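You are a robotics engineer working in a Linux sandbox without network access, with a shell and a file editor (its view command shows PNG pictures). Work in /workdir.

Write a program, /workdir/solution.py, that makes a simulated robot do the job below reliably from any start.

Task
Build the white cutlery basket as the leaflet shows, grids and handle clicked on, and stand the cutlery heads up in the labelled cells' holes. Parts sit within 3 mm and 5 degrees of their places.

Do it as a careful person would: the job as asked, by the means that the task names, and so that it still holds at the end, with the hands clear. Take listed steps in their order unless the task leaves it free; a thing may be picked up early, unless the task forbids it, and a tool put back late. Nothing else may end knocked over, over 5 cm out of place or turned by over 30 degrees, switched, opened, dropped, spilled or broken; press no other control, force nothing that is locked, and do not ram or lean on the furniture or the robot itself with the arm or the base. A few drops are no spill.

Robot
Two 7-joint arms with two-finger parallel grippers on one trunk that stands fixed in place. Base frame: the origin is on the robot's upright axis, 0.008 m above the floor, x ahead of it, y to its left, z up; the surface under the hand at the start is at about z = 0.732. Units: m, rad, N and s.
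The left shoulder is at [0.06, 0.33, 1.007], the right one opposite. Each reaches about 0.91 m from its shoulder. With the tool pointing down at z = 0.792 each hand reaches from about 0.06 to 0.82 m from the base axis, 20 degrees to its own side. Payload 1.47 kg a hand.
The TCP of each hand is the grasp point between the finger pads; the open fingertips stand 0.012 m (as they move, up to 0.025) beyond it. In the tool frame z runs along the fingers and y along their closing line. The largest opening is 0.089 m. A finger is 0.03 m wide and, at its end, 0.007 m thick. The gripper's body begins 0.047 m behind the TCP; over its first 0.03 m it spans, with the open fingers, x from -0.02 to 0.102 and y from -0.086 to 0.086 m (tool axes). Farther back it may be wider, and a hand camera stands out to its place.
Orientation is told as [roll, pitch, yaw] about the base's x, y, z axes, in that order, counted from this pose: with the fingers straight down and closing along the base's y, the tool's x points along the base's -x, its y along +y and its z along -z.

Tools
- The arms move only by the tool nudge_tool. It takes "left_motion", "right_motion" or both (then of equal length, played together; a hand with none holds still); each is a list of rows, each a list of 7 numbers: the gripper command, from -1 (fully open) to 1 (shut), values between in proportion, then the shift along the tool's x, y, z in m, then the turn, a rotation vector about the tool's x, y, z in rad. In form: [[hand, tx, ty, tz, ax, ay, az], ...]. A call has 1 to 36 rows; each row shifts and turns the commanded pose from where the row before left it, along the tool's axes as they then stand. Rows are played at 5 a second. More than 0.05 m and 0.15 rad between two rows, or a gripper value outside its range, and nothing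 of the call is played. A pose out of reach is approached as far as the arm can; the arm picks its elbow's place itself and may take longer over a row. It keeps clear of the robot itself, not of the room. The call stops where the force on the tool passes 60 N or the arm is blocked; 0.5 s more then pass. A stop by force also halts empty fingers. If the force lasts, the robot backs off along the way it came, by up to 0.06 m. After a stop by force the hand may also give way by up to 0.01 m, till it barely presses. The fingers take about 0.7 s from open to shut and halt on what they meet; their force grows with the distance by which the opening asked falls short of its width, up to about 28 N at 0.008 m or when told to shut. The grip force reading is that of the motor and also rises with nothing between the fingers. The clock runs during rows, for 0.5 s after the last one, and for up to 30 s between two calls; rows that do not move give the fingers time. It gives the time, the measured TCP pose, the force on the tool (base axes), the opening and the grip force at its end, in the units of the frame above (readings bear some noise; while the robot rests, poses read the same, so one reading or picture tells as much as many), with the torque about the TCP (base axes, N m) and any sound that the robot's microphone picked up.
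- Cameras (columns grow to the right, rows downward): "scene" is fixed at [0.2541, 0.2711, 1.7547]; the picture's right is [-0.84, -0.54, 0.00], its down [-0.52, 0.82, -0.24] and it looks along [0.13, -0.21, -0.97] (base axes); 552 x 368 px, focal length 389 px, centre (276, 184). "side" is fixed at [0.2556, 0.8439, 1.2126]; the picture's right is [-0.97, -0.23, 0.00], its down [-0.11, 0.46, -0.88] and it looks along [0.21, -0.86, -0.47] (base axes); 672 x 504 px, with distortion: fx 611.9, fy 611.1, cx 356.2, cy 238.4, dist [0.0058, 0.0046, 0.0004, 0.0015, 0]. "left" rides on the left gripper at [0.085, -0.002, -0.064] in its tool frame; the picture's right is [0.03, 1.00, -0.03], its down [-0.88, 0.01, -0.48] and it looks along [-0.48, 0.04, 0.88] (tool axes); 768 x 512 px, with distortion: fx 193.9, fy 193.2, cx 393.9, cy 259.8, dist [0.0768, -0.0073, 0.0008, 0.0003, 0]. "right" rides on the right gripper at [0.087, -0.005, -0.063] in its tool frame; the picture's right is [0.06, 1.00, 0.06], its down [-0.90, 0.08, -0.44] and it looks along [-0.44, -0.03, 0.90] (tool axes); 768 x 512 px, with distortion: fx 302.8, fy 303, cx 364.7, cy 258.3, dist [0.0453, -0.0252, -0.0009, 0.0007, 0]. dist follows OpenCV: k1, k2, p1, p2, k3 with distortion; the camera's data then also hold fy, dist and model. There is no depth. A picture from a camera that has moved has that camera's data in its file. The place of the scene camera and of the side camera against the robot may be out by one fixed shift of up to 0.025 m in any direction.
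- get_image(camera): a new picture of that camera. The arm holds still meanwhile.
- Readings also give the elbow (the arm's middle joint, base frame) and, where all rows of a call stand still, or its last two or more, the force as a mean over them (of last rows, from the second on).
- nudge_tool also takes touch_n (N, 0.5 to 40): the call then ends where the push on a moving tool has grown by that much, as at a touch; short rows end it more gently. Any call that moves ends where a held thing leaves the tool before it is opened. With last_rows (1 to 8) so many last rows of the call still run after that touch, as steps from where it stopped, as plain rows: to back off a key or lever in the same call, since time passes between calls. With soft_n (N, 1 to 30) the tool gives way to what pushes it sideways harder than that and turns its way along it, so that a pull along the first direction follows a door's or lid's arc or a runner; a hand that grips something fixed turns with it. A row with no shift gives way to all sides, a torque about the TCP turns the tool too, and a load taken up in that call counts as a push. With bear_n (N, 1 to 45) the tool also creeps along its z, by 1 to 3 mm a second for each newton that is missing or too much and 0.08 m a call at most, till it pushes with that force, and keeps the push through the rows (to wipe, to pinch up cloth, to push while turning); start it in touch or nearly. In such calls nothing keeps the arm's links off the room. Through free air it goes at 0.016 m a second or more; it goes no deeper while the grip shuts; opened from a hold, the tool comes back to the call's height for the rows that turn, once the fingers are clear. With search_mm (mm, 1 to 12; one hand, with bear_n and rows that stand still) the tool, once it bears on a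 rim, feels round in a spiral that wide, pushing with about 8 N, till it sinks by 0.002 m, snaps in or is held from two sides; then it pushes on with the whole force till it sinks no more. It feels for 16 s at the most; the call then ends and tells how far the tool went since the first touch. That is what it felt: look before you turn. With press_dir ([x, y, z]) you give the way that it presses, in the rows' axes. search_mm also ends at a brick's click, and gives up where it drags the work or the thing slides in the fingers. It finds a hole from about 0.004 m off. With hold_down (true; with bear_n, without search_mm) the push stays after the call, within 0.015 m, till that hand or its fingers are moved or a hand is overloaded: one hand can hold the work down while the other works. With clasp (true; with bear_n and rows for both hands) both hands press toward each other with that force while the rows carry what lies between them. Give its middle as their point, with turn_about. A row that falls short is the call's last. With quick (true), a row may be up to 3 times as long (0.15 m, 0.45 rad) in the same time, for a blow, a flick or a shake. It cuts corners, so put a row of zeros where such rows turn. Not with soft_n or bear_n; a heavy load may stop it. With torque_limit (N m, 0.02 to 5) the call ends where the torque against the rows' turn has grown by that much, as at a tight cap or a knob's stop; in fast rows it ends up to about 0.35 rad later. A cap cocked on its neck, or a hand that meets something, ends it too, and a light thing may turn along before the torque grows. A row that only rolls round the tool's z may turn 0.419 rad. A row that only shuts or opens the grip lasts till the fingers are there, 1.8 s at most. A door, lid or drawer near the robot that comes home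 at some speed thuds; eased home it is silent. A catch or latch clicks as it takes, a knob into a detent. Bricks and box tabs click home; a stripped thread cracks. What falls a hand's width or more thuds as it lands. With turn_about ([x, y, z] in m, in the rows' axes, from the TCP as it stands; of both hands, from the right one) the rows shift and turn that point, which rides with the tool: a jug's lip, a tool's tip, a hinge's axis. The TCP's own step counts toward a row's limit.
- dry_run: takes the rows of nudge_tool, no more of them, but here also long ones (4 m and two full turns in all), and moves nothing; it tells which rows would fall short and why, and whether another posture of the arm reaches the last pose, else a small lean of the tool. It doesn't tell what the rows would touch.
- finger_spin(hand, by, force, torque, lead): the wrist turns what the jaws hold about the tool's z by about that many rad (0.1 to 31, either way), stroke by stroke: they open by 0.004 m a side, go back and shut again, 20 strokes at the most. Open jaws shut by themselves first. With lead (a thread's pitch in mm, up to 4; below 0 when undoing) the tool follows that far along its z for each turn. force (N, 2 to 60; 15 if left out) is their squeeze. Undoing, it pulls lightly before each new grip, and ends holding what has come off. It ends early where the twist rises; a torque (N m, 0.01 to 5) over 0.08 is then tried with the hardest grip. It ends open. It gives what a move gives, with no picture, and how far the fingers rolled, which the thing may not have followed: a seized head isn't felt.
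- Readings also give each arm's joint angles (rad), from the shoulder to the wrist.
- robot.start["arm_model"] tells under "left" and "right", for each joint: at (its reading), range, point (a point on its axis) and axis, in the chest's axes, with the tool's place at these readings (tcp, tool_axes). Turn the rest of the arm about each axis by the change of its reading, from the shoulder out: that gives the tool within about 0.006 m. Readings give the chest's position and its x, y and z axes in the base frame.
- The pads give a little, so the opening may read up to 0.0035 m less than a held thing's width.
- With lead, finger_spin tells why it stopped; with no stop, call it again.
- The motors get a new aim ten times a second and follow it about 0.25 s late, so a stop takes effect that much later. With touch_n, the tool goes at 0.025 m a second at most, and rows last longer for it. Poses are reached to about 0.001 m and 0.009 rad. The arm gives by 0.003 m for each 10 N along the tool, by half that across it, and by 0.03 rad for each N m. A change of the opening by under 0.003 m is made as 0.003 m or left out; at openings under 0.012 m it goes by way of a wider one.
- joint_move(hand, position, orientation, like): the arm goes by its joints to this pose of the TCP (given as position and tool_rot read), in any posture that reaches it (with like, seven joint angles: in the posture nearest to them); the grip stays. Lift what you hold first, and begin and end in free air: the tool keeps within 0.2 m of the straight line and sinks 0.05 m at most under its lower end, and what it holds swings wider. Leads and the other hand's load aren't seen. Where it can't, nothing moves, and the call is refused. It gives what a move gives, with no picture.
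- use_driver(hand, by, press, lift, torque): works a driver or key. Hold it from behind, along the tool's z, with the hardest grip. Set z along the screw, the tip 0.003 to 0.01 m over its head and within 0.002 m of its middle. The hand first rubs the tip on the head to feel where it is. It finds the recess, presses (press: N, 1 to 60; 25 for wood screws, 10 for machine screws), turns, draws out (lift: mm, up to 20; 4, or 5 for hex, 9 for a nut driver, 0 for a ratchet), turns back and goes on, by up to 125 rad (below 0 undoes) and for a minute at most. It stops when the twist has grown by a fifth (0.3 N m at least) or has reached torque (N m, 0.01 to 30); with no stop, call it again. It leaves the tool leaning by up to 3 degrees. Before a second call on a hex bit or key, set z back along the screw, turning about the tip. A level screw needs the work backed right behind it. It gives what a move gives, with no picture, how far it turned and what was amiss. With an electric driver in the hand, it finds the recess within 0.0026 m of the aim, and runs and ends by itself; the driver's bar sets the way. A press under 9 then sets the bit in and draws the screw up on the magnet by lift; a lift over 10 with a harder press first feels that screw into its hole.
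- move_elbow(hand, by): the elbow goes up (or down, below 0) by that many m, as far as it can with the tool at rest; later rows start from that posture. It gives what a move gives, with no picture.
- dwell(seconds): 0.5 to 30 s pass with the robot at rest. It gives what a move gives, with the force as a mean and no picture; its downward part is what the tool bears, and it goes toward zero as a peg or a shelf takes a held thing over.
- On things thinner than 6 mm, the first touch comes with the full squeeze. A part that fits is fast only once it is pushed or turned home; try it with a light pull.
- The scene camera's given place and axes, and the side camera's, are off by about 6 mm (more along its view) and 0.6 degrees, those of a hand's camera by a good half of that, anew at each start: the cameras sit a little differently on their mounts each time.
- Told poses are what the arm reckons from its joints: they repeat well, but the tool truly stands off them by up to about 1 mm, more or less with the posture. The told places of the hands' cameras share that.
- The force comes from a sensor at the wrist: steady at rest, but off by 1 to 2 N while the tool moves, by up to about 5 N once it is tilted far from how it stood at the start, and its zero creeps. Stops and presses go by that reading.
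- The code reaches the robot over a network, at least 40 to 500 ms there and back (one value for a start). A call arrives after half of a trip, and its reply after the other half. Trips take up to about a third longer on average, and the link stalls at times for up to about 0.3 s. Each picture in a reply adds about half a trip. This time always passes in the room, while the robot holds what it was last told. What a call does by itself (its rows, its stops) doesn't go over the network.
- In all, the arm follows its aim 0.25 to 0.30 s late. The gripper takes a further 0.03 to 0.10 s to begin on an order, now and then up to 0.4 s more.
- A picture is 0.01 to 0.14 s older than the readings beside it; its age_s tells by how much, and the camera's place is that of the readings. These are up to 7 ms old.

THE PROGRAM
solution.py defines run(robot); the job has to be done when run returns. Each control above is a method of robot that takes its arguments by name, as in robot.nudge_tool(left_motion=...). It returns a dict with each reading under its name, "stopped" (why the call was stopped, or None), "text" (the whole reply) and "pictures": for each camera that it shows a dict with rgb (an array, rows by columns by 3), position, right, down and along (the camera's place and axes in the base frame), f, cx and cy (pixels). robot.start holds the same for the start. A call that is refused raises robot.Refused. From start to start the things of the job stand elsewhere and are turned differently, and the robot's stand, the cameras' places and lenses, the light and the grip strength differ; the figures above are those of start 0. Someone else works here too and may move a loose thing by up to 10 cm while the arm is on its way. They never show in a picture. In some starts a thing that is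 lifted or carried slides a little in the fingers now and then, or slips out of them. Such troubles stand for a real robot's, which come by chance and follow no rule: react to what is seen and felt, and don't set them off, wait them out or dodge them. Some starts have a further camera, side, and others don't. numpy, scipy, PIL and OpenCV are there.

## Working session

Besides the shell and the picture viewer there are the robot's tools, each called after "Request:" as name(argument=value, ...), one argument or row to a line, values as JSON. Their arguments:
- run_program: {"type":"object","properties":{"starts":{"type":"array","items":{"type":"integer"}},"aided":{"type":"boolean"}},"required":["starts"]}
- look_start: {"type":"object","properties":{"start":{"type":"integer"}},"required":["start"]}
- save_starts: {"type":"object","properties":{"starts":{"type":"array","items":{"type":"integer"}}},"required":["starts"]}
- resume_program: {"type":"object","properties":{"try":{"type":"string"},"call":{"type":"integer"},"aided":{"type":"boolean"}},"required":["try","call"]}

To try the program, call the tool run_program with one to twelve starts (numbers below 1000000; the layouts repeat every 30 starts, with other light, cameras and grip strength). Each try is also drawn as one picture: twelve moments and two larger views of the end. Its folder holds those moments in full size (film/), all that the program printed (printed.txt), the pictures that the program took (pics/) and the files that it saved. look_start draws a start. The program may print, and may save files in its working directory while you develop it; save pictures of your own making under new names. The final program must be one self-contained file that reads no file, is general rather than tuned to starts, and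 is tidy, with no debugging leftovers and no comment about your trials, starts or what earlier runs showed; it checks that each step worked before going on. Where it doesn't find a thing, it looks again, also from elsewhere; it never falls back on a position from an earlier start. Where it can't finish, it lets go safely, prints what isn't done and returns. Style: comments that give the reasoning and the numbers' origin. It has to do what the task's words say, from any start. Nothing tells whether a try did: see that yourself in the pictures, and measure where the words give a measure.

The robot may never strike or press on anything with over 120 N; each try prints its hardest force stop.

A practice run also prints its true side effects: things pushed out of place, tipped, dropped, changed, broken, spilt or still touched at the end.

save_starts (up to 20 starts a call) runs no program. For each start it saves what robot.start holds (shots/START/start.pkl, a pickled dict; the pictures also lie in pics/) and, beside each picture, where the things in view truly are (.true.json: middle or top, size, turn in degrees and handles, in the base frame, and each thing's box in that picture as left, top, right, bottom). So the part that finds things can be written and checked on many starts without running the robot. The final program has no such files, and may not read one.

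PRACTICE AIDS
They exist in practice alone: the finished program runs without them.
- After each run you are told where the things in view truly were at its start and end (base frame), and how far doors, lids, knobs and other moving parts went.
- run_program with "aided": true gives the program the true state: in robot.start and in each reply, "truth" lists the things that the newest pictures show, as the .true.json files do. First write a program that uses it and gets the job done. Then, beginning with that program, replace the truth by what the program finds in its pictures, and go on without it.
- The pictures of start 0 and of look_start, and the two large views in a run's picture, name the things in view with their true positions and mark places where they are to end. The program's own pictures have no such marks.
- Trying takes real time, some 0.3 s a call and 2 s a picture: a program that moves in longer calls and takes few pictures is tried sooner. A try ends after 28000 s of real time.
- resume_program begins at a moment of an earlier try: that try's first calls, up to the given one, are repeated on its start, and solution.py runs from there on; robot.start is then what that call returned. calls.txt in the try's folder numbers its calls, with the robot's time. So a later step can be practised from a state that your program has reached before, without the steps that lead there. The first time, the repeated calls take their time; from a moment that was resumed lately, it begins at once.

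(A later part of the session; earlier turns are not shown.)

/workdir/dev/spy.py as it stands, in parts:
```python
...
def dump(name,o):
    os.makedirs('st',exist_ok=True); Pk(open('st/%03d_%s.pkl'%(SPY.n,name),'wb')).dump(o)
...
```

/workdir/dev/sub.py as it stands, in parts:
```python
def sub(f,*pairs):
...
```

```bash
cd /workdir && cat src/f_scene.py src/g_arm.py
```

```text
# ----------------------------------------------------------------------------------------------
# The scene: where the basket and the parts are
# ----------------------------------------------------------------------------------------------

# The right pose of a part puts 0.7 or more of its edge points on edges, a wrong one under 0.5.
FOUND = 0.6


class Part:
    def __init__(self, kind, T):
        self.kind, self.T, self.seated = kind, T, False

    @property
    def middle(self):
        return apply(self.T, self.kind.middle)

    def bodies(self, T=None):
        return [(shape, self.T if T is None else T) for shape in (self.kind.shape, self.kind.head) if shape]


def lattice(*axes):
    return np.stack(np.meshgrid(*axes, indexing="ij"), -1).reshape(-1, len(axes))


class Hull:
    """Cells of space, each with the share of the pictures that show a given colour there."""

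    CELL = 0.003

    def __init__(self, views, frame, size):
        self.views, self.frame = views, frame
        self.cells = tuple(int(s / self.CELL) for s in size)
        self.points = apply(frame, lattice(*map(np.arange, self.cells)) * self.CELL)
        self.pixels = []
        for view in views:
            uv = view.pixels(apply(inv(view.T), self.points).astype(np.float32)).round().astype(np.int32)
            self.pixels.append(np.where(view.holds(uv), uv[:, 1] * view.rgb.shape[1] + uv[:, 0], -1))
        self.filled = None

    def fill(self, colour, bodies):
        likes = [np.append(likeness(cv2.GaussianBlur(view.rgb, (0, 0), 0.7) * view.camera.gain, colour, view.camera), 0)
                 for view in self.views]
        # Only cells that have the colour in some pictures are worth the test of what hides them.
        votes = sum(like[pixels] for like, pixels in zip(likes, self.pixels))
        cells = np.flatnonzero(votes > np.maximum(1.2, 0.25 * sum(pixels >= 0 for pixels in self.pixels)))
        shown = [view.shows(self.points[cells], bodies) for view in self.views]
        self.filled = np.zeros(len(votes), np.float32)
        self.filled[cells] = sum(like[pixels[cells]] * s for like, pixels, s in zip(likes, self.pixels, shown))
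        self.filled[cells] /= np.maximum(sum(shown), 2.5)

    def at(self, points):
        index = np.moveaxis(apply(inv(self.frame), points) / self.CELL + 0.5, -1, 0).astype(int)
        return self.filled[np.ravel_multi_index(index, self.cells, mode="clip")]

    def guesses(self, kind, count=12):
        """Distinct poses in which the part lies within the colour and its surroundings do not.

        Most trial poses rest on a face; the rest are tilted anyhow, as a part that fell may be.
        """
        def score(places, axes):
            values = self.at(places[:, None] + probes @ axes.transpose(0, 2, 1))
            return values[:, :len(inside)].mean(1) - 0.6 * values[:, len(inside):].mean(1)

        def best_apart(places, axes, scores, distance, count):
            chosen = []
            for i in np.argsort(-scores)[:2000]:
                if len(chosen) < count and all(norm(places[chosen] - places[i]) + 0.03 * (
                        1 - abs(np.sum(axes[chosen] * axes[i], 1))).sum(1) ** 0.5 > distance):
                    chosen.append(i)
            return places[chosen], axes[chosen], scores[chosen]

        random, seeds = np.random.default_rng(0), self.points[self.filled > 0.5]
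        if len(seeds) < 20:
            return []
        boxes = kind.shape.boxes
        inside = np.vstack([c + (h + 0.4 * r - MM) * random.uniform(-1, 1, (60 // len(boxes), 3)) for c, h, r in boxes])
        outside = random.choice(inside, 4000) + random.normal(0, 0.012, (4000, 3))
        outside = outside[abs(kind.shape.distance(outside) - 0.009) < 0.003][:50]
        probes = np.vstack([inside, outside]) - kind.middle
        axes = rot(random.uniform(0, 2 * np.pi, (24000, 1)) * EZ) @ np.tile(
            Rotation.create_group("O").as_matrix(), (1000, 1, 1))
        axes[:6000] = Rotation.from_quat(random.normal(size=(6000, 4))).as_matrix()
        places = random.choice(seeds, len(axes))
        places, axes, scores = best_apart(places, axes, score(places, axes), 0.015, 4 * count)
        for size in np.geomspace(1, 0.2, 150):
            tried = (places + random.normal(0, 0.003 * size, places.shape),
                     rot(random.normal(0, 0.1 * size, places.shape)) @ axes)
            tried += (score(*tried),)
            better = tried[2] > scores
            places[better], axes[better], scores[better] = (values[better] for values in tried)
        return [pose(place, axes) @ pose(-kind.middle)
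                for place, axes, score in zip(*best_apart(places, axes, scores, 0.01, count)) if score > 0.25]


class Scene:
    def __init__(self, basket, scale):
        self.basket, self.unit = basket, scale * MM
        self.shape, self.holders, self.kinds = basket_shape(scale), board_shape(scale), kit(scale)
        self.parts = []

    def point(self, points):
        """Points given in drawing mm and the basket's axes."""
        return apply(self.basket, np.array(points) * self.unit)

    def bodies(self, *without):
        return [(self.shape, self.basket), (self.holders, self.basket),
                *(body for part in self.parts if part not in without for body in part.bodies())]

    def move_basket(self, T):
        for part in self.parts:
            if part.seated:
                part.T = T @ inv(self.basket) @ part.T
        self.basket = T

    def learn_colours(self, views):
        """White is taken from the shaded inside of the basket's top band, which never glares."""
        band = self.point(lattice((-22.5, 22.5), range(-115, 116, 5), (74, 77)))
        board = self.point(lattice(range(-180, 100, 14), range(-360, 361, 14), [0]))
        table = self.point(lattice(range(-180, 100, 14), (-440, -410, 410, 440), [-BOARD[2]]))
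        for camera in {view.camera for view in views}:
            own = [view for view in views if view.camera is camera]
            white = np.median(sample(own, band, self.bodies()), axis=0)
            camera.gain *= white.mean() / white
            camera.wood, camera.table = (np.median(sample(own, p, self.bodies()), axis=0) for p in (board, table))

    def read_labels(self, views):
        """Each kind of cutlery's cell (y in drawing mm): its label has the colour of its handle."""
        def shown(kind, y):
            label = self.point(lattice([-RIM[0] / 2], np.arange(y - 25, y + 25), range(69, 78, 2)))
            return sum(likeness(view.colours(view.project(label)[None]), kind.shape.colour, view.camera)[0]
                       @ view.shows(label, self.bodies()) for view in views)

        cutlery = [kind for kind in self.kinds if kind.head]
        scores = {(kind, y): shown(kind, y) for kind in cutlery for y in (CELL_Y, 0, -CELL_Y)}
        return max((list(zip(cutlery, cells)) for cells in itertools.permutations((CELL_Y, 0, -CELL_Y))),
                   key=lambda pairs: sum(scores[pair] for pair in pairs))

    def fit_head(self, kind, T, views, others, rolls):
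        """Roll a piece of cutlery about its round handle till its head's outline fits."""
        fits = [fit_pose(kind.head, T @ turn(EZ, roll), views, others, (3, 1.5, 1),
                         (0.002, 0.0005, 0.001, 0.002, 0.002, 0.3), EZ * ROD * self.unit) for roll in rolls]
        head, counts = max(fits, key=lambda fit: fit[1][:, 0].sum() * share(fit[1]))
        across = T[:3, :3].T @ head[:3, 0]
        return T @ turn(EZ, np.arctan2(across[1], across[0])), share(counts)

    def sharpen(self, kind, T, views):
        """From a rough pose to an exact one and its share of fitting edges."""
        def fit(T, reaches):
            T, counts = fit_pose(kind.shape, T, views, others, reaches, [0.005] * 3 + [0.1] * 3, kind.middle)
            return T, share(counts)

        others, middle = self.bodies(), apply(T, kind.middle)
        seen = [view.shows(apply(T, kind.shape.skin[::5]), others).mean() / norm(view.T[:3, 3] - middle) ** 0.5
                for view in views]
        views = [views[i] for i in np.argsort(seen)[-5:]]
        T, quality = fit(T, (8, 4, 2))
        if quality < 0.6 * FOUND:
            return T, quality
        # End over end, a grid or a round handle has almost the same outline: try both ways.
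        ways = [T, T @ about(kind.middle, turn(EY, np.pi))]
        if not kind.head:
            return max((fit(way, (4, 2, 1.5)) for way in ways), key=lambda fit: fit[1])
        ways = [way @ turn(EZ, np.arctan2(way[2, 1], way[2, 0])) for way in ways]
        return max((self.fit_head(kind, way, views, others, (0, 0.6, -0.6)) for way in ways),
                   key=lambda fit: fit[1])[0], quality

    def search(self, views, wanted):
        """Look for the wanted numbers of parts ({kind: count}) on and around the board."""
        hull = Hull(views, self.basket @ shift(-0.27, -0.55, -0.014), (0.52, 1.13, 0.135))
        for kind, count in wanted.items():
            hull.fill(kind.shape.colour, self.bodies())
            fits = [self.sharpen(kind, T, views) for T in hull.guesses(kind)]
            for T, quality in sorted(fits, key=lambda fit: -fit[1]):
                core = apply(T, 0.8 * kind.shape.skin + 0.2 * kind.middle)
                taken = any(np.mean(shape.distance(apply(inv(place), core)) < 2 * MM) > 0.25
                            for shape, place in self.bodies())
                if count and quality > FOUND and not taken:
                    self.parts.append(Part(kind, T))
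                    count -= 1


# ----------------------------------------------------------------------------------------------
# Driving one arm
# ----------------------------------------------------------------------------------------------

WIDEST = 0.089
ZERO_AXES = np.diag([-1.0, 1.0, -1.0])  # the tool's axes at roll = pitch = yaw = 0


class Arm:
    """One arm with its hand camera and the part that it holds (`held` is its pose in tool axes).

    Rows count from the commanded pose, not from the measured one, so that is kept in `aim`.
    """

    def __init__(self, robot, name):
        self.robot, self.name = robot, name
        self.linkage = Linkage(robot.start["arm_model"][name], np.array(robot.start["chest position"]))
        self.camera = Camera()
        self.part = self.held = self.width = None
        self.heard_snap = self.parking = False
        self._note(robot.start)
        self.aim, self.asked_gap = self.tool, self.gap
        self.mount = inv(self.tool) @ told_place(robot.start["pictures"][name])

    def _note(self, reply):
        def reading(key):
            return np.array(reply[f"{self.name}_{key}"], float)

        axes = Rotation.from_euler("xyz", reading("tool_rot")).as_matrix() @ ZERO_AXES
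        self.tool, self.joints = pose(reading("position"), axes), reading("joint angles")
        self.force, self.gap = reading("ft_force"), float(reading("finger_gap"))
        self.heard_snap |= any(sound in str(reply.get("heard")) for sound in ("snap", "click"))
        if self.part:
            self.part.T = self.tool @ self.held

    def _check_load(self):
        # The pads give by under 1 mm on these parts; on nothing, they go on shutting.
        if self.part and self.gap < self.width - 0.0025:
            name, self.part = self.part.kind.name, None
            raise Trouble(f"the {name} left the {self.name} hand")

    def bodies(self, T=None):
        """The hand and its load as (shape, pose) pairs, with the tool at T or where it is."""
        T = self.tool if T is None else T
        return [(hand_shape(self.gap), T), *(self.part.bodies(T @ self.held) if self.part else ())]

    def move(self, *path, speed=0.2, **options):
        """Go along straight lines through the poses; False if the call was stopped.

        Rows are played at 5 a second. Two still rows at the end give a mean force.
        """
        poses = [self.aim]
        for A, B in zip([self.aim, *path], path):
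            distance, angle = apart(A, B)
            count = max(1, int(np.ceil(max(distance * 5 / speed, angle / 0.13))))
            poses += [between(A, B, (i + 1) / count) for i in range(count)]
        poses += 2 * poses[-1:]
        command = float(np.clip(1 - 2 * self.asked_gap / WIDEST, -1, 1))
        for first in range(0, len(poses) - 1, 36):
            pairs = list(itertools.pairwise(poses[first:first + 37]))
            rows = [[command, *(inv(A) @ B)[:3, 3].tolist(), *rotvec(inv(A) @ B).tolist()] for A, B in pairs]
            reply = self.robot.nudge_tool(**{f"{self.name}_motion": rows}, **options)
            self._note(reply)
            self.aim = self.tool if reply["stopped"] else pairs[-1][1]
            if "on the row's line" in (reply["stopped"] or ""):
                self.aim = min((between(A, B, s) for A, B in pairs for s in np.linspace(0, 1, 21)),
                               key=lambda T: norm(T[:3, 3] - self.tool[:3, 3]))
            self._check_load()
            if reply["stopped"]:
                return False
        return True

    def feel(self, *path, force=4.0, speed=0.025):
        """Move until a touch; the force reading is off by up to 2 N on the way."""
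        return self.move(*path, speed=speed, touch_n=force)

    def set_gap(self, gap):
        if gap != self.asked_gap:
            self.asked_gap = gap
            self.move(self.aim, self.aim)

    def swing(self, T, joints):
        """Go to T by the joints, ending in this posture; False if the robot finds no way."""
        with warnings.catch_warnings(action="ignore"):  # a level tool has no unique angles; any will do
            angles = Rotation.from_matrix(T[:3, :3] @ ZERO_AXES).as_euler("xyz")
        try:
            reply = self.robot.joint_move(hand=self.name, position=T[:3, 3].tolist(),
                                          orientation=angles.tolist(), like=joints.tolist())
        except self.robot.Refused:
            return False
        self._note(self.robot.dwell(seconds=0.5))
        self.aim = self.tool if reply["stopped"] else T
        self._check_load()
        return not reply["stopped"]
```

```bash
cd /workdir && cat src/h_rig.py src/j_job.py dev/spy.py dev/e9.py dev/common.py dev/sub.py
```

```text
# ----------------------------------------------------------------------------------------------
# Moving both arms among the things
# ----------------------------------------------------------------------------------------------

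TRAVEL_HEIGHT = 0.115  # over the board: above any loose part, wherever it may have been put
SIGHT_LEAN = 0.305     # the cameras' freest line of sight is this far from the fingers' direction

Stance = collections.namedtuple("Stance", "T joints cost")


def cheapest(options, complete):
    """The best of (cost, option) pairs. complete(option) is slow and gives None or (more cost, result)."""
    best_cost, best = np.inf, None
    for cost, option in sorted(options, key=lambda pair: pair[0]):
        if cost >= best_cost - 0.3:  # a gain smaller than this is not worth the search
            break
        found = complete(option)
        if found and cost + found[0] < best_cost:
            best_cost, best = cost + found[0], found[1]
    return best


class Space:
    """Clearance from the room, from (shape, pose) pairs and from arms given as (arm, joints)."""

    def __init__(self, scene, bodies, arms=()):
        self.scene = scene
        self.points = np.vstack([np.full((1, 3), 9.0)] + [apply(T, shape.skin) for shape, T in bodies])
        self.radii = np.zeros(len(self.points))
        for arm, joints in arms:
            _, balls, radii = arm.linkage.forward(joints)
            self.points, self.radii = np.vstack([self.points, balls[0]]), np.append(self.radii, radii)

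    def room(self, points):
        """Distance from the top, the wall beyond the table's right end and the leaflet behind the board."""
        if not self.scene:
            return points[..., 1] + 0.49
        x, y, z = np.moveaxis(apply(inv(self.scene.basket), points), -1, 0)
        depth, length, height = BOARD * self.scene.unit
        beside = (abs(x - BOARD_X * self.scene.unit) > depth / 2 + 0.003) | (abs(y) > length / 2 + 0.003)
        leaflet = np.maximum(0.8 * (0.16 + 0.72 * z - x), np.maximum(abs(y) - 0.3, z - 0.27))
        return np.minimum(z + beside * height, np.minimum(y + 0.63, leaflet))

    def gap(self, bodies):
        gaps = []
        for shape, T in bodies:
            points = apply(inv(T), self.points)
            near = np.all((points > shape.skin.min(0) - 0.1) & (points < shape.skin.max(0) + 0.1), axis=1)
            gaps += [np.min(shape.distance(points[near]) - self.radii[near], initial=0.1),
                     self.room(apply(T, shape.skin)).min()]
        return min(gaps)

    def link_gap(self, arm, joints):
        _, (balls,), radii = arm.linkage.forward(joints)
        return min((norm(balls[:, None] - self.points) - self.radii - radii[:, None]).min(),
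                   (self.room(balls) - radii).min())

    def stance(self, arm, T, near=None):
        """The best free posture that reaches T, or the one that follows on from `near`; else None."""
        linkage = arm.linkage
        q = linkage.inverse(T)
        if not len(q):
            return None
        _, balls, radii = linkage.forward(q)
        room = (self.room(balls) - radii).min(1)
        slack = np.minimum(q - linkage.low, linkage.high - q).min(1)
        # Best is an untwisted arm with its elbow up and bent, off the wall and off its joint limits.
        cost = (0.5 * abs(q[:, 2]) + 5 * (q[:, 5] < 0) + 2 * ramp(balls[:, 0, 2] - linkage.shoulder[2], 0.1, -0.05)
                + 2 * ramp(room, 0.05, 0) + 2 * ramp(slack, 0.35, 0.1) + 2 * ramp(q[:, 3], 1.15, 0.6)
                + 2 * (abs(q[:, 0]) > 2))
        order = cost + 0.15 * norm(q - arm.joints) if near is None else norm(q - near) + 0.3 * cost
        for i in np.argsort(order + 99 * (room < 0.005))[:40:8]:
            if self.link_gap(arm, q[i]) > 0.005 and (near is None or abs(q[i] - near).max() < 0.9):
                return Stance(T, q[i], cost[i])
        return None


class Rig:
    """Both arms. Long ways go by the joints, so that the elbows' places are chosen here."""

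    def __init__(self, robot):
        self.left, self.right = self.arms = Arm(robot, "left"), Arm(robot, "right")
        self.scene = None

    def other(self, arm):
        return self.right if arm is self.left else self.left

    def space(self, arm):
        other = self.other(arm)
        things = self.scene.bodies(arm.part) if self.scene else []
        return Space(self.scene, things + other.bodies(), [(other, other.joints)])

    def height(self, arm, T):
        """How high the lowest point of the hand and its load would be over the board."""
        lowest = min(apply(place, shape.skin)[:, 2].min() for shape, place in arm.bodies(T))
        return lowest - self.scene.basket[2, 3] if self.scene else np.inf

    def picture(self, arm):
        picture = arm.robot.get_image(camera=arm.name)["pictures"][arm.name]
        return View(picture, arm.camera, [(hand_shape(a.gap, 2.0, a is not arm), a.tool) for a in self.arms])

    def _ways_out(self, arm, stance, space):
        """Stances in free air that a straight line joins to this one, with their distances."""
        T, ways = stance.T, []
        up = EZ * max(0.0, TRAVEL_HEIGHT - self.height(arm, T))
        home, tight = unit((arm.linkage.shoulder - T[:3, 3]) * [1, 1, 0]), space.gap(arm.bodies(T))
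        steps = [0 * EZ] + [d * way for d in (0.04, 0.09, 0.16) for way in (-T[:3, 2], EZ, unit(EZ + home), home)]
        for step in np.unique(np.round(steps, 2), axis=0):
            out = pose(up + step) @ T
            if all(space.gap(arm.bodies(between(T, out, s))) > min(tight - MM, 0.012) for s in (1, 0.6, 0.3)):
                way = space.stance(arm, out, stance.joints)
                if way:
                    ways.append(way._replace(cost=norm(step) + 0.02 * way.cost))
        return ways

    def _swing_is_free(self, arm, start, end, space):
        q = np.linspace(start, end, int(abs(end - start).max() / 0.07) + 3)
        return all(self.height(arm, T) > TRAVEL_HEIGHT - 0.008 and space.gap(arm.bodies(T)) > 0.01
                   and space.link_gap(arm, joints) > 0 for T, joints in zip(arm.linkage.forward(q)[0][1:], q[1:]))

    def travel_over(self, arm, stance):
        """Swing to free air next to the stance, from where a straight line leads to it."""
        space = self.space(arm)
        pairs = itertools.product(self._ways_out(arm, Stance(arm.aim, arm.joints, 0), space),
                                  self._ways_out(arm, stance, space))
        pairs = sorted(pairs, key=lambda pair: pair[0].cost + pair[1].cost)
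        free = (pair for pair in pairs if self._swing_is_free(arm, pair[0].joints, pair[1].joints, space))
        for start, end in itertools.islice(free, 6):
            if apart(arm.aim, start.T)[0] > MM and not arm.move(start.T):
                raise Trouble(f"the {arm.name} hand was stopped on its way up")
            if arm.swing(end.T, end.joints):
                return
        if self.is_parked(self.other(arm)):
            raise Trouble(f"no free way for the {arm.name} hand")
        self.park(self.other(arm))
        self.travel_over(arm, stance)

    def travel(self, arm, stance):
        self.travel_over(arm, stance)
        if apart(arm.aim, stance.T)[0] > MM and not arm.move(stance.T, speed=0.1):
            raise Trouble(f"the {arm.name} hand was stopped on its way in")

    @staticmethod
    def park_pose(arm):
        return hand_pose(arm.linkage.shoulder * [1, 0.9, 1] + [0.33, 0.05, 0.08], 0, SIGHT_LEAN)

    def is_parked(self, arm):
        return arm.parking or apart(arm.tool, self.park_pose(arm))[0] < 0.01

    def park(self, arm):
        stance = self.space(arm).stance(arm, self.park_pose(arm))
        if not stance:
            raise Trouble(f"no room to park the {arm.name} hand")
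        arm.parking = True
        try:
            self.travel(arm, stance)
        finally:
            arm.parking = False

    def vantage(self, arm, points, azimuth, tilt, distance, space, blinds):
        """A stance from which the camera sees the points past the blinds, about as asked.

        The line of sight is tilted from straight down toward the azimuth, which is in the basket's axes.
        """
        def complete(option):
            aside, steeper, farther, heading = option
            swing = rot((tilt + steeper) * rot(EZ * (yaw + azimuth + aside)) @ -EY)
            eye = points.mean(0) + swing @ EZ * distance * farther
            axes = swing @ hand_pose(eye, heading, SIGHT_LEAN)[:3, :3]
            T = pose(eye - axes @ arm.mount[:3, 3], axes)
            if self.height(arm, T) < TRAVEL_HEIGHT or space.gap(arm.bodies(T)) < 0.025:
                return None
            stance = space.stance(arm, T)
            hidden = np.any([s.hides(apply(inv(B), points), apply(inv(B), eye)) for s, B in blinds], axis=0)
            return stance and (0.3 * stance.cost + 3 * np.mean(hidden), stance)

        yaw = rotvec(self.scene.basket)[2]
        options = itertools.product((0, 0.25, -0.25, 0.5, -0.5, 0.9, -0.9), (0, 0.2, -0.2, 0.4, -0.4, 0.7),
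                                    (1, 1.2, 1.5), (0, 0.7, -0.7))
        return cheapest((((abs(a) + abs(s) + 2 * (f - 1) + 0.3 * abs(h)), (a, s, f, h)) for a, s, f, h in options), complete)

    def look(self, arm, points, sights):
        """Pictures of the points along each (azimuth, tilt, distance) that can be had."""
        views = []
        for sight in sights:
            stance = self.vantage(arm, points, *sight, self.space(arm), self.other(arm).bodies())
            if stance:
                with contextlib.suppress(Trouble):
                    self.travel(arm, stance)
                    views.append(self.picture(arm))
        return views


# ----------------------------------------------------------------------------------------------
# The job
# ----------------------------------------------------------------------------------------------

NUMBERS = {"divider": 2, "grid": 3, "handle": 1, "fork": 2, "spoon": 2, "teaspoon": 2}


class Job:
    def __init__(self, robot):
        self.rig = Rig(robot)
        self.scene = self.seats = None

    def overview(self):
        """Pictures from high up that show the whole board, and the basket's rough pose in them."""
        views = []
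        for ahead, lean in ((0.42, 0.4), (0.5, 0.6), (0.33, 0.3)):
            for arm in self.rig.arms:
                T = hand_pose(arm.linkage.shoulder * [1, 0.7, 1] + [ahead, 0.05, 0.11], 0, lean)
                stance = self.rig.space(arm).stance(arm, T)
                if stance:
                    arm.swing(T, stance.joints)
            views += [self.rig.picture(arm) for arm in self.rig.arms]
            score, guess = find_board(views, 0.75)
            if score > 0.4:
                return views, guess
        raise Trouble("the board was not found")

    def zone_views(self, arm, middle):
        """Pictures of a patch of the board from the left, the right, above and the front."""
        side = 1 if arm is self.rig.left else -1
        return self.rig.look(arm, middle[None], [(side * 1.3, 0.5, 0.29), (0, 0, 0.3), (-side * 1.4, 0.6, 0.28),
                                                 (0, 0.7, 0.28)])

    def survey(self):
        rig = self.rig
        far, guess = self.overview()
        rig.scene, close = Scene(guess, 1.0), []
        for arm, side in ((rig.right, -1), (rig.left, 1)):
            close += rig.look(arm, rig.scene.point([[0, 0, RIM[2]]]),
                              [(side * 1.5, 0.6, 0.24), (0, 0, 0.19), (0, 0.65, 0.2), (-side * 1.4, 0.6, 0.25)])
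            far += self.zone_views(arm, rig.scene.point([-50, side * 260, 20]))
            rig.park(arm)
        basket, scale, quality = calibrate(close, far, guess)
        if quality < FOUND:
            raise Trouble("the basket's rim was not found")
        rig.scene = self.scene = Scene(basket, scale)
        self.scene.learn_colours(close + far)
        self.scene.search(close + far, {kind: NUMBERS[kind.name] for kind in self.scene.kinds})


import pickle,time,os,sys,io,traceback
np.set_printoptions(suppress=True,precision=2,linewidth=200)
class Spy:
    def __init__(s,r): s.r=r; s.start=r.start; s.Refused=r.Refused; s.n=0; s.f=open('trace.txt','w'); s.clock=0; s.truth=None
    def __getattr__(s,name):
        if name.startswith('__'): raise AttributeError(name)
        def call(**k):
            s.n+=1
            try: o=getattr(s.r,name)(**k)
            except s.r.Refused as e: P('REFUSED',name,k.get('hand'),str(e)[:150]); raise
            s.clock=o.get('clock',s.clock); s.truth=o.get('truth') or s.truth
            ex={a:str(v)[:220] for a,v in o.items() if not a.startswith(('left','right','chest','stopped in')) and a not in('text','pictures','truth','clock','arm_model') and v and 'as was asked' not in str(v)}
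            if ex: P('!!',name,ex)
            if name=='joint_move':
                d=abs(np.array(o[k['hand']+'_joint angles'])-k['like']).max()
                if d>0.3: P('!! posture differs',np.array(k['like']),o[k['hand']+'_joint angles'])
            s.last=o
            return o
        return call
def P(*a): print(SPY.n,'%.0fs'%SPY.clock,*[round(float(v),2) if isinstance(v,(float,np.floating)) else v for v in a],file=SPY.f,flush=True)
class Pk(pickle.Pickler):
    def persistent_id(s,o):
        if isinstance(o,Spy): return 'SPY'
        if isinstance(o,type) and globals().get(o.__name__) is o and o.__name__!='Rotation': return o.__name__
        if isinstance(o,np.ndarray) and o.ndim==3 and id(o) in PICS: return PICS[id(o)][0]
class Un(pickle.Unpickler):
    def persistent_load(s,p):
        if not p.endswith('.png'): return globals().get(p)
        a=cv2.imread(p)[...,::-1].astype(np.float32); PICS[id(a)]=(p,None); return a
PICS={}
def dump(name,o):
    os.makedirs('st',exist_ok=True); Pk(open('st/%03d_%s.pkl'%(SPY.n,name),'wb')).dump(o)
def undump(f): return Un(open(f,'rb')).load()
def wrapm(cls,name,before=None,after=None):
    f=getattr(cls,name) if cls else globals()[name]
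    def g(*a,**k):
        if before: before(*a,**k)
        t=time.process_time(); r=f(*a,**k)
        if after: after(r,time.process_time()-t,*a,**k)
        return r
    setattr(cls,name,g) if cls else globals().__setitem__(name,g)
def _pic(v,t,rig,arm):
    os.makedirs('im',exist_ok=True); v.n=SPY.n; v.hand=arm.name; f=os.path.abspath('im/%03d_%s.png'%(SPY.n,arm.name)); cv2.imwrite(f,v.rgb[...,::-1].astype('u1'),[cv2.IMWRITE_PNG_COMPRESSION,1]); PICS[id(v.rgb)]=(f,None)
def where(S,T): return '%s tilt%.0f yaw%.0f'%((apply(inv(S.basket),T[:3,3])*1000).round(1),np.degrees(np.arccos(np.clip(T[2,2],-1,1))),np.degrees(np.arctan2(-T[0,1],T[1,1])))
def hooks():
    wrapm(Rig,'picture',after=_pic)
    wrapm(None,'calibrate',lambda *a:dump('calib',a),lambda r,t,c,f,g:P('calib',len(c),len(f),r[0][:3,3]*1000,'k %.4f'%r[1],r[2],'cpu',t))
def run(robot):
    global SPY
    SPY=Spy(robot); hooks(); Scene.search=lambda s,views,wanted:dump('search',(s,views,wanted))
    job=Job(SPY); job.survey(); dump('job',job); P('end',time.process_time())
import pickle,glob,sys,time
for f in sorted(glob.glob('src/*.py')): exec(compile(open(f).read(),f,'exec'))
np.set_printoptions(suppress=True,precision=2,linewidth=170)
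def load(d):
    log=pickle.load(open(d+'/log.pkl','rb')); cams={h:Camera() for h in('left','right','scene')}; V=[]
    for l in log:
        v=View(l['pic'],cams[l['hand']],[(hand_shape(l["gap"],2,False),l["tool"])] if 'tool' in l else []); v.tag=l['tag']; v.hand=l['hand']; v.l=l; V.append(v)
    T={}
    for l in log:
        for t in l.get('truth') or []: T[t['name'],tuple(np.round(t['centre'],2))]=t
    return V,cams,list(T.values())
def draw(v,items,zoom=3,pad=25,size=None):
    """items: (shape,T) ; crop round them"""
    P=[]
    for sh,T in items:
        e=np.linalg.inv(T)@v.T; r=sh.edges(e[:3,3]); r=r[~sh.hides(r[:,:3],e[:3,3])]; uv=v.project(apply(T,r[:,:3])); P.append(uv[v.holds(uv)])
    P=np.vstack(P) if P else np.zeros((0,2))
    if len(P): lo=np.maximum(P.min(0)-pad,0).astype(int); hi=np.minimum(P.max(0)+pad,v.rgb.shape[1::-1]).astype(int)
    else: lo=np.array([0,0]); hi=np.array(v.rgb.shape[1::-1])
    if size: zoom=min(size[0]/(hi-lo)[0],size[1]/(hi-lo)[1])
    im=cv2.resize(v.rgb[lo[1]:hi[1],lo[0]:hi[0]],None,fx=zoom,fy=zoom,interpolation=cv2.INTER_CUBIC).clip(0,255).astype('u1')
    for p in ((P-lo+0.5)*zoom-0.5): cv2.circle(im,(int(round(p[0]*16)),int(round(p[1]*16))),16,(255,0,255),-1,cv2.LINE_AA,4)
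    return im
def tile(ims,cols,out,size=None,labels=None):
    w=size[0] if size else max(i.shape[1] for i in ims); h=size[1] if size else max(i.shape[0] for i in ims)
    M=np.zeros((h*((len(ims)+cols-1)//cols),w*cols,3),'u1')
    for i,im in enumerate(ims):
        im=im[:h,:w]; M[h*(i//cols):h*(i//cols)+im.shape[0],w*(i%cols):w*(i%cols)+im.shape[1]]=im
        if labels: cv2.putText(M,str(labels[i]),(w*(i%cols)+3,h*(i//cols)+14),0,0.5,(255,255,0),1,cv2.LINE_AA)
    cv2.imwrite(out,M[...,::-1])
import json
def loadpic(f,cam=None):
    p=json.load(open(f[:-4]+'.json')); p['rgb']=cv2.imread(f)[...,::-1].copy(); return View(p,cam or Camera())
def ortho(v,T,k,o,a,b,ra,rb,ppm=8,tick=5):
    """plane through o (mm, nominal) with axes a (right), b (up); ranges in mm"""
    u=np.arange(ra[0],ra[1],1/ppm); w=np.arange(rb[1],rb[0],-1/ppm)
    P=np.array(o)+u[None,:,None]*np.array(a)+w[:,None,None]*np.array(b)
    uv=v.project(apply(T,P*k*MM)); im=cv2.remap(v.rgb,uv.astype('f4'),None,cv2.INTER_CUBIC).clip(0,255).astype('u1')
    for t in range(int(np.ceil(ra[0]/tick))*tick,int(ra[1]),tick):
        X=int(round((t-ra[0])*ppm))
        for s in range(int(np.ceil(rb[0]/tick))*tick,int(rb[1]),tick): cv2.circle(im,(X,int(round((rb[1]-s)*ppm))),1,(255,0,0),-1)
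        if t%(2*tick)==0: cv2.putText(im,str(t),(X-8,im.shape[0]-3),0,0.35,(255,0,255),1,cv2.LINE_AA)
    for s in range(int(np.ceil(rb[0]/tick))*tick,int(rb[1]),tick):
        if s%(2*tick)==0: cv2.putText(im,str(s),(0,int((rb[1]-s)*ppm)+4),0,0.35,(255,0,255),1,cv2.LINE_AA)
    return im
def load2(d,state='state'):
    V,cams,T=load(d); S=pickle.load(open(f'{d}/{state}.pkl','rb'))
    for a in S['arms']: cams[a['name']].__dict__.update(a['camera'])
    return V,S,T
def scene7(d):
    import os
    V,cams,T=load(d); close=[v for v in V if v.tag in('y+','y-','front')]; far=[v for v in V if v.tag in('survey','cutlery','parts','parts2')]
    B,k,fx,sh=pickle.load(open(d+'/cal2.pkl','rb'))
    for h in fx: cams[h].fix=fx[h]
    S=Scene(B,k); S.learn_colours(close+far); return S,close+far,T
def drawfit(v,shape,T,others,size=(250,250),pad=12,reach=1.5):
    M=inv(v.T)@T; e=find_edges(v,shape,M,others,reach); P=v.pixels(apply(M,e.points)); A=v.pixels(apply(M,shape.skin)); A=A[v.holds(A)]
    if not len(A): return np.zeros((size[1],size[0],3),'u1')
    lo=np.maximum(A.min(0)-pad,0).astype(int); hi=np.minimum(A.max(0)+pad,v.rgb.shape[1::-1]).astype(int); zoom=min(size[0]/(hi-lo)[0],size[1]/(hi-lo)[1])
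    im=cv2.resize(v.rgb[lo[1]:hi[1],lo[0]:hi[0]]*v.camera.gain,None,fx=zoom,fy=zoom,interpolation=cv2.INTER_CUBIC).clip(0,255).astype('u1')
    err=np.sum(P*e.normals,1)-e.places
    for p,a,w,r in zip((P-lo+0.5)*zoom-0.5,err,e.weights,e.reach): cv2.circle(im,(int(p[0]*16),int(p[1]*16)),18,(255,0,0) if w<=0.2 else (0,255,0) if abs(a)<r/2 else (255,0,255),-1,cv2.LINE_AA,4)
    return im
def sub(f,*pairs):
    f='/workdir/'+f; s=open(f).read()
    for a,b in zip(pairs[::2],pairs[1::2]):
        if isinstance(a,tuple):
            assert s.count(a[0])==1,(f,s.count(a[0]),a[0]); i=s.index(a[0]); j=s.index(a[1],i+1) if a[1] else len(s); s=s[:i]+b+s[j:]
        else:
            assert s.count(a)==1,(f,s.count(a),a); s=s.replace(a,b)
    open(f,'w').write(s)
```

```bash
cd /workdir && cat dev/t9.py dev/t10.py dev/layouts.py dev/mont.py; ls runs/012_start9 runs/012_start9/st runs/012_start9/pics; ls shots/0 shots/0/pics; cat shots/0/pics/*scene*.true.json | head -c 2500
```

```text
exec(open('dev/common.py').read())
sh0=Scene.sharpen; Q=[]
def sh(self,kind,T,views):
    r=sh0(self,kind,T,views); Q.append((kind.name,r[1],r[0])); return r
Scene.sharpen=sh
for d in sorted(glob.glob('runs/007_*')):
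    if sys.argv[1:] and d.split('start')[1] not in sys.argv[1:]: continue
    V,cams,T=load(d); t0=time.time(); Q.clear()
    sc,G=find_board([v for v in V if v.tag=='survey'],0.75)
    close=[v for v in V if v.tag in('y+','y-','front')]; far=[v for v in V if v.tag in('survey','cutlery','parts','parts2')]
    B,k,q=calibrate(close,far,G); t1=time.time()
    S=Scene(B,k); S.learn_colours(close+far); lab=S.read_labels(close)
    S.search(close+far,dict(zip(S.kinds,(2,3,1,2,2,2))))
    print(d,'%.2f k %.4f q %.2f t %.1f %.1f'%(sc,k,q,t1-t0,time.time()-t1),[y for _,y in lab],len(S.parts))
    for kind in S.kinds:
        o=[]
        for p in S.parts:
            if p.kind is not kind: continue
            H=max(s.skin[:,2].max() for s,_ in p.bodies()); c=apply(p.T,[0,0,H/2]); t=min(T,key=lambda t:norm(c-t['centre'])); o.append('%s tilt%.0f/%d'%(((c-t['centre'])*1000).round(1),np.degrees(np.arccos(abs(p.T[2,:3]).max())),t.get('tilt',0)))
        print('  ',kind.name,*o,[int(100*q) for n,q,_ in Q if n==kind.name])
exec(open('dev/common.py').read())
ims=[]
for d in sorted(glob.glob('runs/007_*'))[:5]:
    S,V,T=scene7(d); vs=[v for v in V if v.tag in('parts','parts2')]; v=vs[1]; c=v.camera; print(c.gain,c.wood,c.table)
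    im=cv2.GaussianBlur(v.rgb,(0,0),0.7)*c.gain
    ims.append(cv2.resize((np.stack([likeness(im,n,c) for n in('grey','teal','blue')],-1)*255).astype('u1')[:360,200:560],(250,250),interpolation=cv2.INTER_AREA))
    for kind,ws in zip(S.kinds[:3],(vs,vs[1:],vs)):
        t=[t for t in T if kind.name in t['name'] and t.get('tilt',0)<5]
        if not t: ims+=[np.zeros((250,250,3),'u1')]*len(ws); continue
        t=max(t,key=lambda t:t['centre'][1]); P=pose(t['centre'],rot(EZ*np.radians(t['yaw']+90)))@shift(z=-t['size'][2]/2)
        P2,q=S.sharpen(kind,P,V); print('  ',kind.name,round(q,2),(P2-P)[:3,3]*1000)
        ims+=[drawfit(w,kind.shape,P2,S.bodies()) for w in ws]
tile(ims,6,'v/a.png',(250,250))
import pickle,json,glob
import numpy as np
LAY={}
for s in range(30):
    T={}
    for ss in (s,s+30,s+60):
      for f in glob.glob(f'shots/{ss}/pics/*.true.json'):
        for t in json.load(open(f))['things']:
            if not any(k[0]==t['name'] and np.linalg.norm(np.array(k[1])-t['centre'])<0.01 for k in T): T[(t['name'],tuple(t['centre']))]=t
    T=list(T.values())
    if not any(t['name']=='white cutlery basket' for t in T):
        f=max([t for t in T if 'fork' in t['name']],key=lambda t:t['centre'][1]); k=f['size'][2]/0.181; a=np.radians(f['yaw']+92)
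        d=np.array([[np.cos(a),-np.sin(a)],[np.sin(a),np.cos(a)]])@np.array([0.064,0.162])*k
        z=[t for t in T if 'handle' in t['name']][0]['foot_top_z'][0]
        T.append(dict(name='white cutlery basket',centre=[f['centre'][0]+d[0],f['centre'][1]+d[1],z+0.04*k],yaw=f['yaw'],size=[0.251*k,0.065*k,0.08*k],foot_top_z=[z,z+0.0795*k]))
    LAY[s]=T
def basket(s):
    b=[t for t in LAY[s%30] if t['name']=='white cutlery basket'][0]
    return [round(float(v),4) for v in (b['centre'][0],b['centre'][1],b['foot_top_z'][0],np.radians(b['yaw']+90),b['size'][0]/0.251)]
import sys
from PIL import Image, ImageDraw
# mont.py out cols scale [crop=x0,y0,x1,y1] files...
out,cols,sc=sys.argv[1],int(sys.argv[2]),float(sys.argv[3]); fs=sys.argv[4:]
crop=None
if fs[0].startswith('crop='): crop=tuple(map(int,fs[0][5:].split(','))); fs=fs[1:]
ims=[]
for f in fs:
    im=Image.open(f).convert('RGB')
    if crop: im=im.crop(crop)
    im=im.resize((int(im.width*sc),int(im.height*sc)),Image.LANCZOS)
    p=f.split('/'); ImageDraw.Draw(im).text((3,3),(p[1] if len(p)>2 else '')+' '+p[-1],fill=(255,0,255)); ims.append(im)
w=max(i.width for i in ims); h=max(i.height for i in ims)
M=Image.new('RGB',(w*cols,h*((len(ims)+cols-1)//cols)))
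for i,im in enumerate(ims): M.paste(im,(w*(i%cols),h*(i//cols)))
M.save(out)
runs/012_start9:
calls.txt
film
film.png
im
pics
printed.txt
solution.py
st
trace.txt

runs/012_start9/pics:
000_left.json
000_left.png
000_right.json
000_right.png
000_scene.json
000_scene.png
000_side.json
000_side.png
006_left.json
006_left.png
007_right.json
007_right.png
011_right.json
011_right.png
014_right.json
014_right.png
018_right.json
018_right.png
022_right.json
022_right.png
025_right.json
025_right.png
029_right.json
029_right.png
032_right.json
032_right.png
036_right.json
036_right.png
042_left.json
042_left.png
046_left.json
046_left.png
049_left.json
049_left.png
053_left.json
053_left.png
057_left.json
057_left.png
060_left.json
060_left.png
064_left.json
064_left.png
069_left.json
069_left.png

runs/012_start9/st:
059_calib.pkl
059_job.pkl
059_search.pkl
shots/0:
pics
start.pkl

shots/0/pics:
000_left.json
000_left.png
000_left.true.json
000_right.json
000_right.png
000_right.true.json
000_scene.json
000_scene.png
000_scene.true.json
000_side.json
000_side.png
000_side.true.json
{"time_s": 0.0, "things": [{"name": "grey divider", "centre": [0.427, 0.234, 0.781], "size": [0.004, 0.044, 0.075], "yaw": -92.0, "tilt": 2, "foot_top_z": [0.744, 0.819], "box": [223, 223, 241, 236]}, {"name": "grey divider", "centre": [0.425, 0.191, 0.781], "size": [0.004, 0.044, 0.075], "yaw": -92.0, "tilt": 2, "foot_top_z": [0.744, 0.819], "box": [240, 214, 251, 222]}, {"name": "blue fork", "centre": [0.399, -0.142, 0.76], "size": [0.022, 0.011, 0.181], "yaw": -92.0, "tilt": 90, "foot_top_z": [0.755, 0.766], "box": [291, 100, 348, 139]}, {"name": "blue fork", "centre": [0.395, -0.249, 0.76], "size": [0.022, 0.011, 0.181], "yaw": -92.0, "tilt": 90, "foot_top_z": [0.755, 0.766], "box": [312, 71, 369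, 108]}, {"name": "red spoon", "centre": [0.391, -0.285, 0.76], "size": [0.034, 0.011, 0.177], "yaw": -92.0, "tilt": 90, "foot_top_z": [0.755, 0.766], "box": [321, 63, 376, 99]}, {"name": "red spoon", "centre": [0.396, -0.178, 0.76], "size": [0.034, 0.011, 0.177], "yaw": -92.0, "tilt": 90, "foot_top_z": [0.755, 0.766], "box": [299, 91, 355, 128]}, {"name": "yellow teaspoon", "centre": [0.38, -0.213, 0.76], "size": [0.023, 0.011, 0.148], "yaw": -92.0, "tilt": 90, "foot_top_z": [0.755, 0.766], "box": [316, 87, 362, 118]}, {"name": "yellow teaspoon", "centre": [0.375, -0.32, 0.76], "size": [0.023, 0.011, 0.148], "yaw": -92.0, "tilt": 90, "foot_top_z": [0.755, 0.766], "box": [337, 59, 383, 89]}, {"name": "teal grid", "centre": [0.298, 0.371, 0.752], "size": [0.082, 0.051, 0.017], "yaw": 136.0, "tilt": 0, "foot_top_z": [0.744, 0.76], "box": [231, 288, 259, 327]}, {"name": "teal grid", "centre": [0.334, 0.148, 0.752], "size": [0.082, 0.051, 0.017], "yaw": 74.0, "tilt": 0, "foot_top_z": [0.744, 0.76], "box": [264, 204, 300, 241]}, {"name": "teal grid", "centre": [0.467, 0.33, 0.752], "size": [0.082, 0.051, 0.017], "yaw": 8.0, "tilt": 0, "foot_top_z": [0.744, 0.76], "box": [179, 238, 210, 271]}, {"name": "teal handle", "centre": [0.543, 0.259, 0.792], "size": [0.096, 0.011, 0.097], "yaw": 50.0, "tilt": 0, "foot_top_z": [0.744, 0.84], "box": [163, 208, 180, 222]}, {"name": "white cutlery basket", "centre": [0.463, 0.02, 0.783], "size": [0.251, 0.065, 0.08], "yaw": -92.0, "tilt": 0, "foot_top_z": [0.744, 0.823], "box": [264, 106, 305, 158]}, {"name": "cutlery basket board", "centre": [0.418, 0.021, 0.748], "size": [0.732, 0.3, 0.032], "yaw": -92.0, "tilt": 0, "foot_top_z": [0.732, 0.764], "box": [151, 40, 399, 317]}, {"name": "basket leaflet", "centre": [0.744, 0.058, 0.
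```

View /workdir/start0/pics/000_side.png

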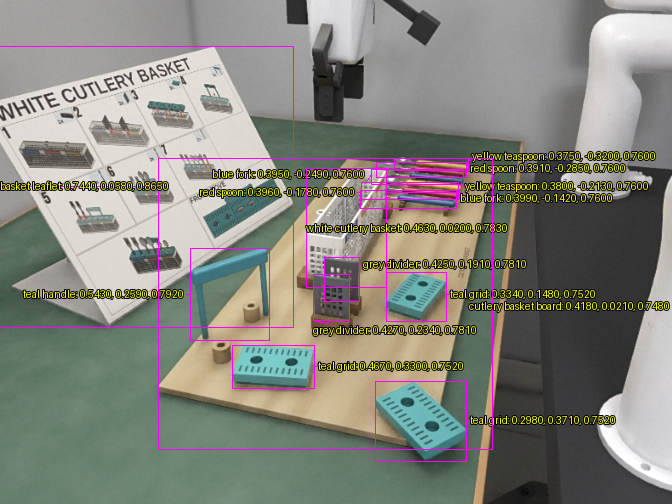

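```bash
cd /workdir && PYTHONPATH=dev python3 - <<'E'
from sub import sub
sub('dev/spy.py',"s.truth=o.get('truth') or s.truth","s.truth=o.get('truth') or s.truth\n            if o.get('truth'): s.truths.append((s.n,o['truth']))","s.clock=0; s.truth=None","s.clock=0; s.truth=None; s.truths=[]")
sub('dev/e9.py',"dump('job',job);","dump('job',job); dump('truth',SPY.truths);")
E
cat src/*.py dev/spy.py dev/e9.py > solution.py; cat runs/012_start9/trace.txt
```

```text
51 72s !! posture differs [-1.49 -0.01  1.12  2.34  1.09  0.8  -1.08] [-0.6, -0.009, 0.232, 2.347, 1.096, 0.785, -1.084]
59 86s calib 8 10 [735.55  75.24 754.95] k 1.0351 0.97 cpu 8.2
59 86s end 11.92
```

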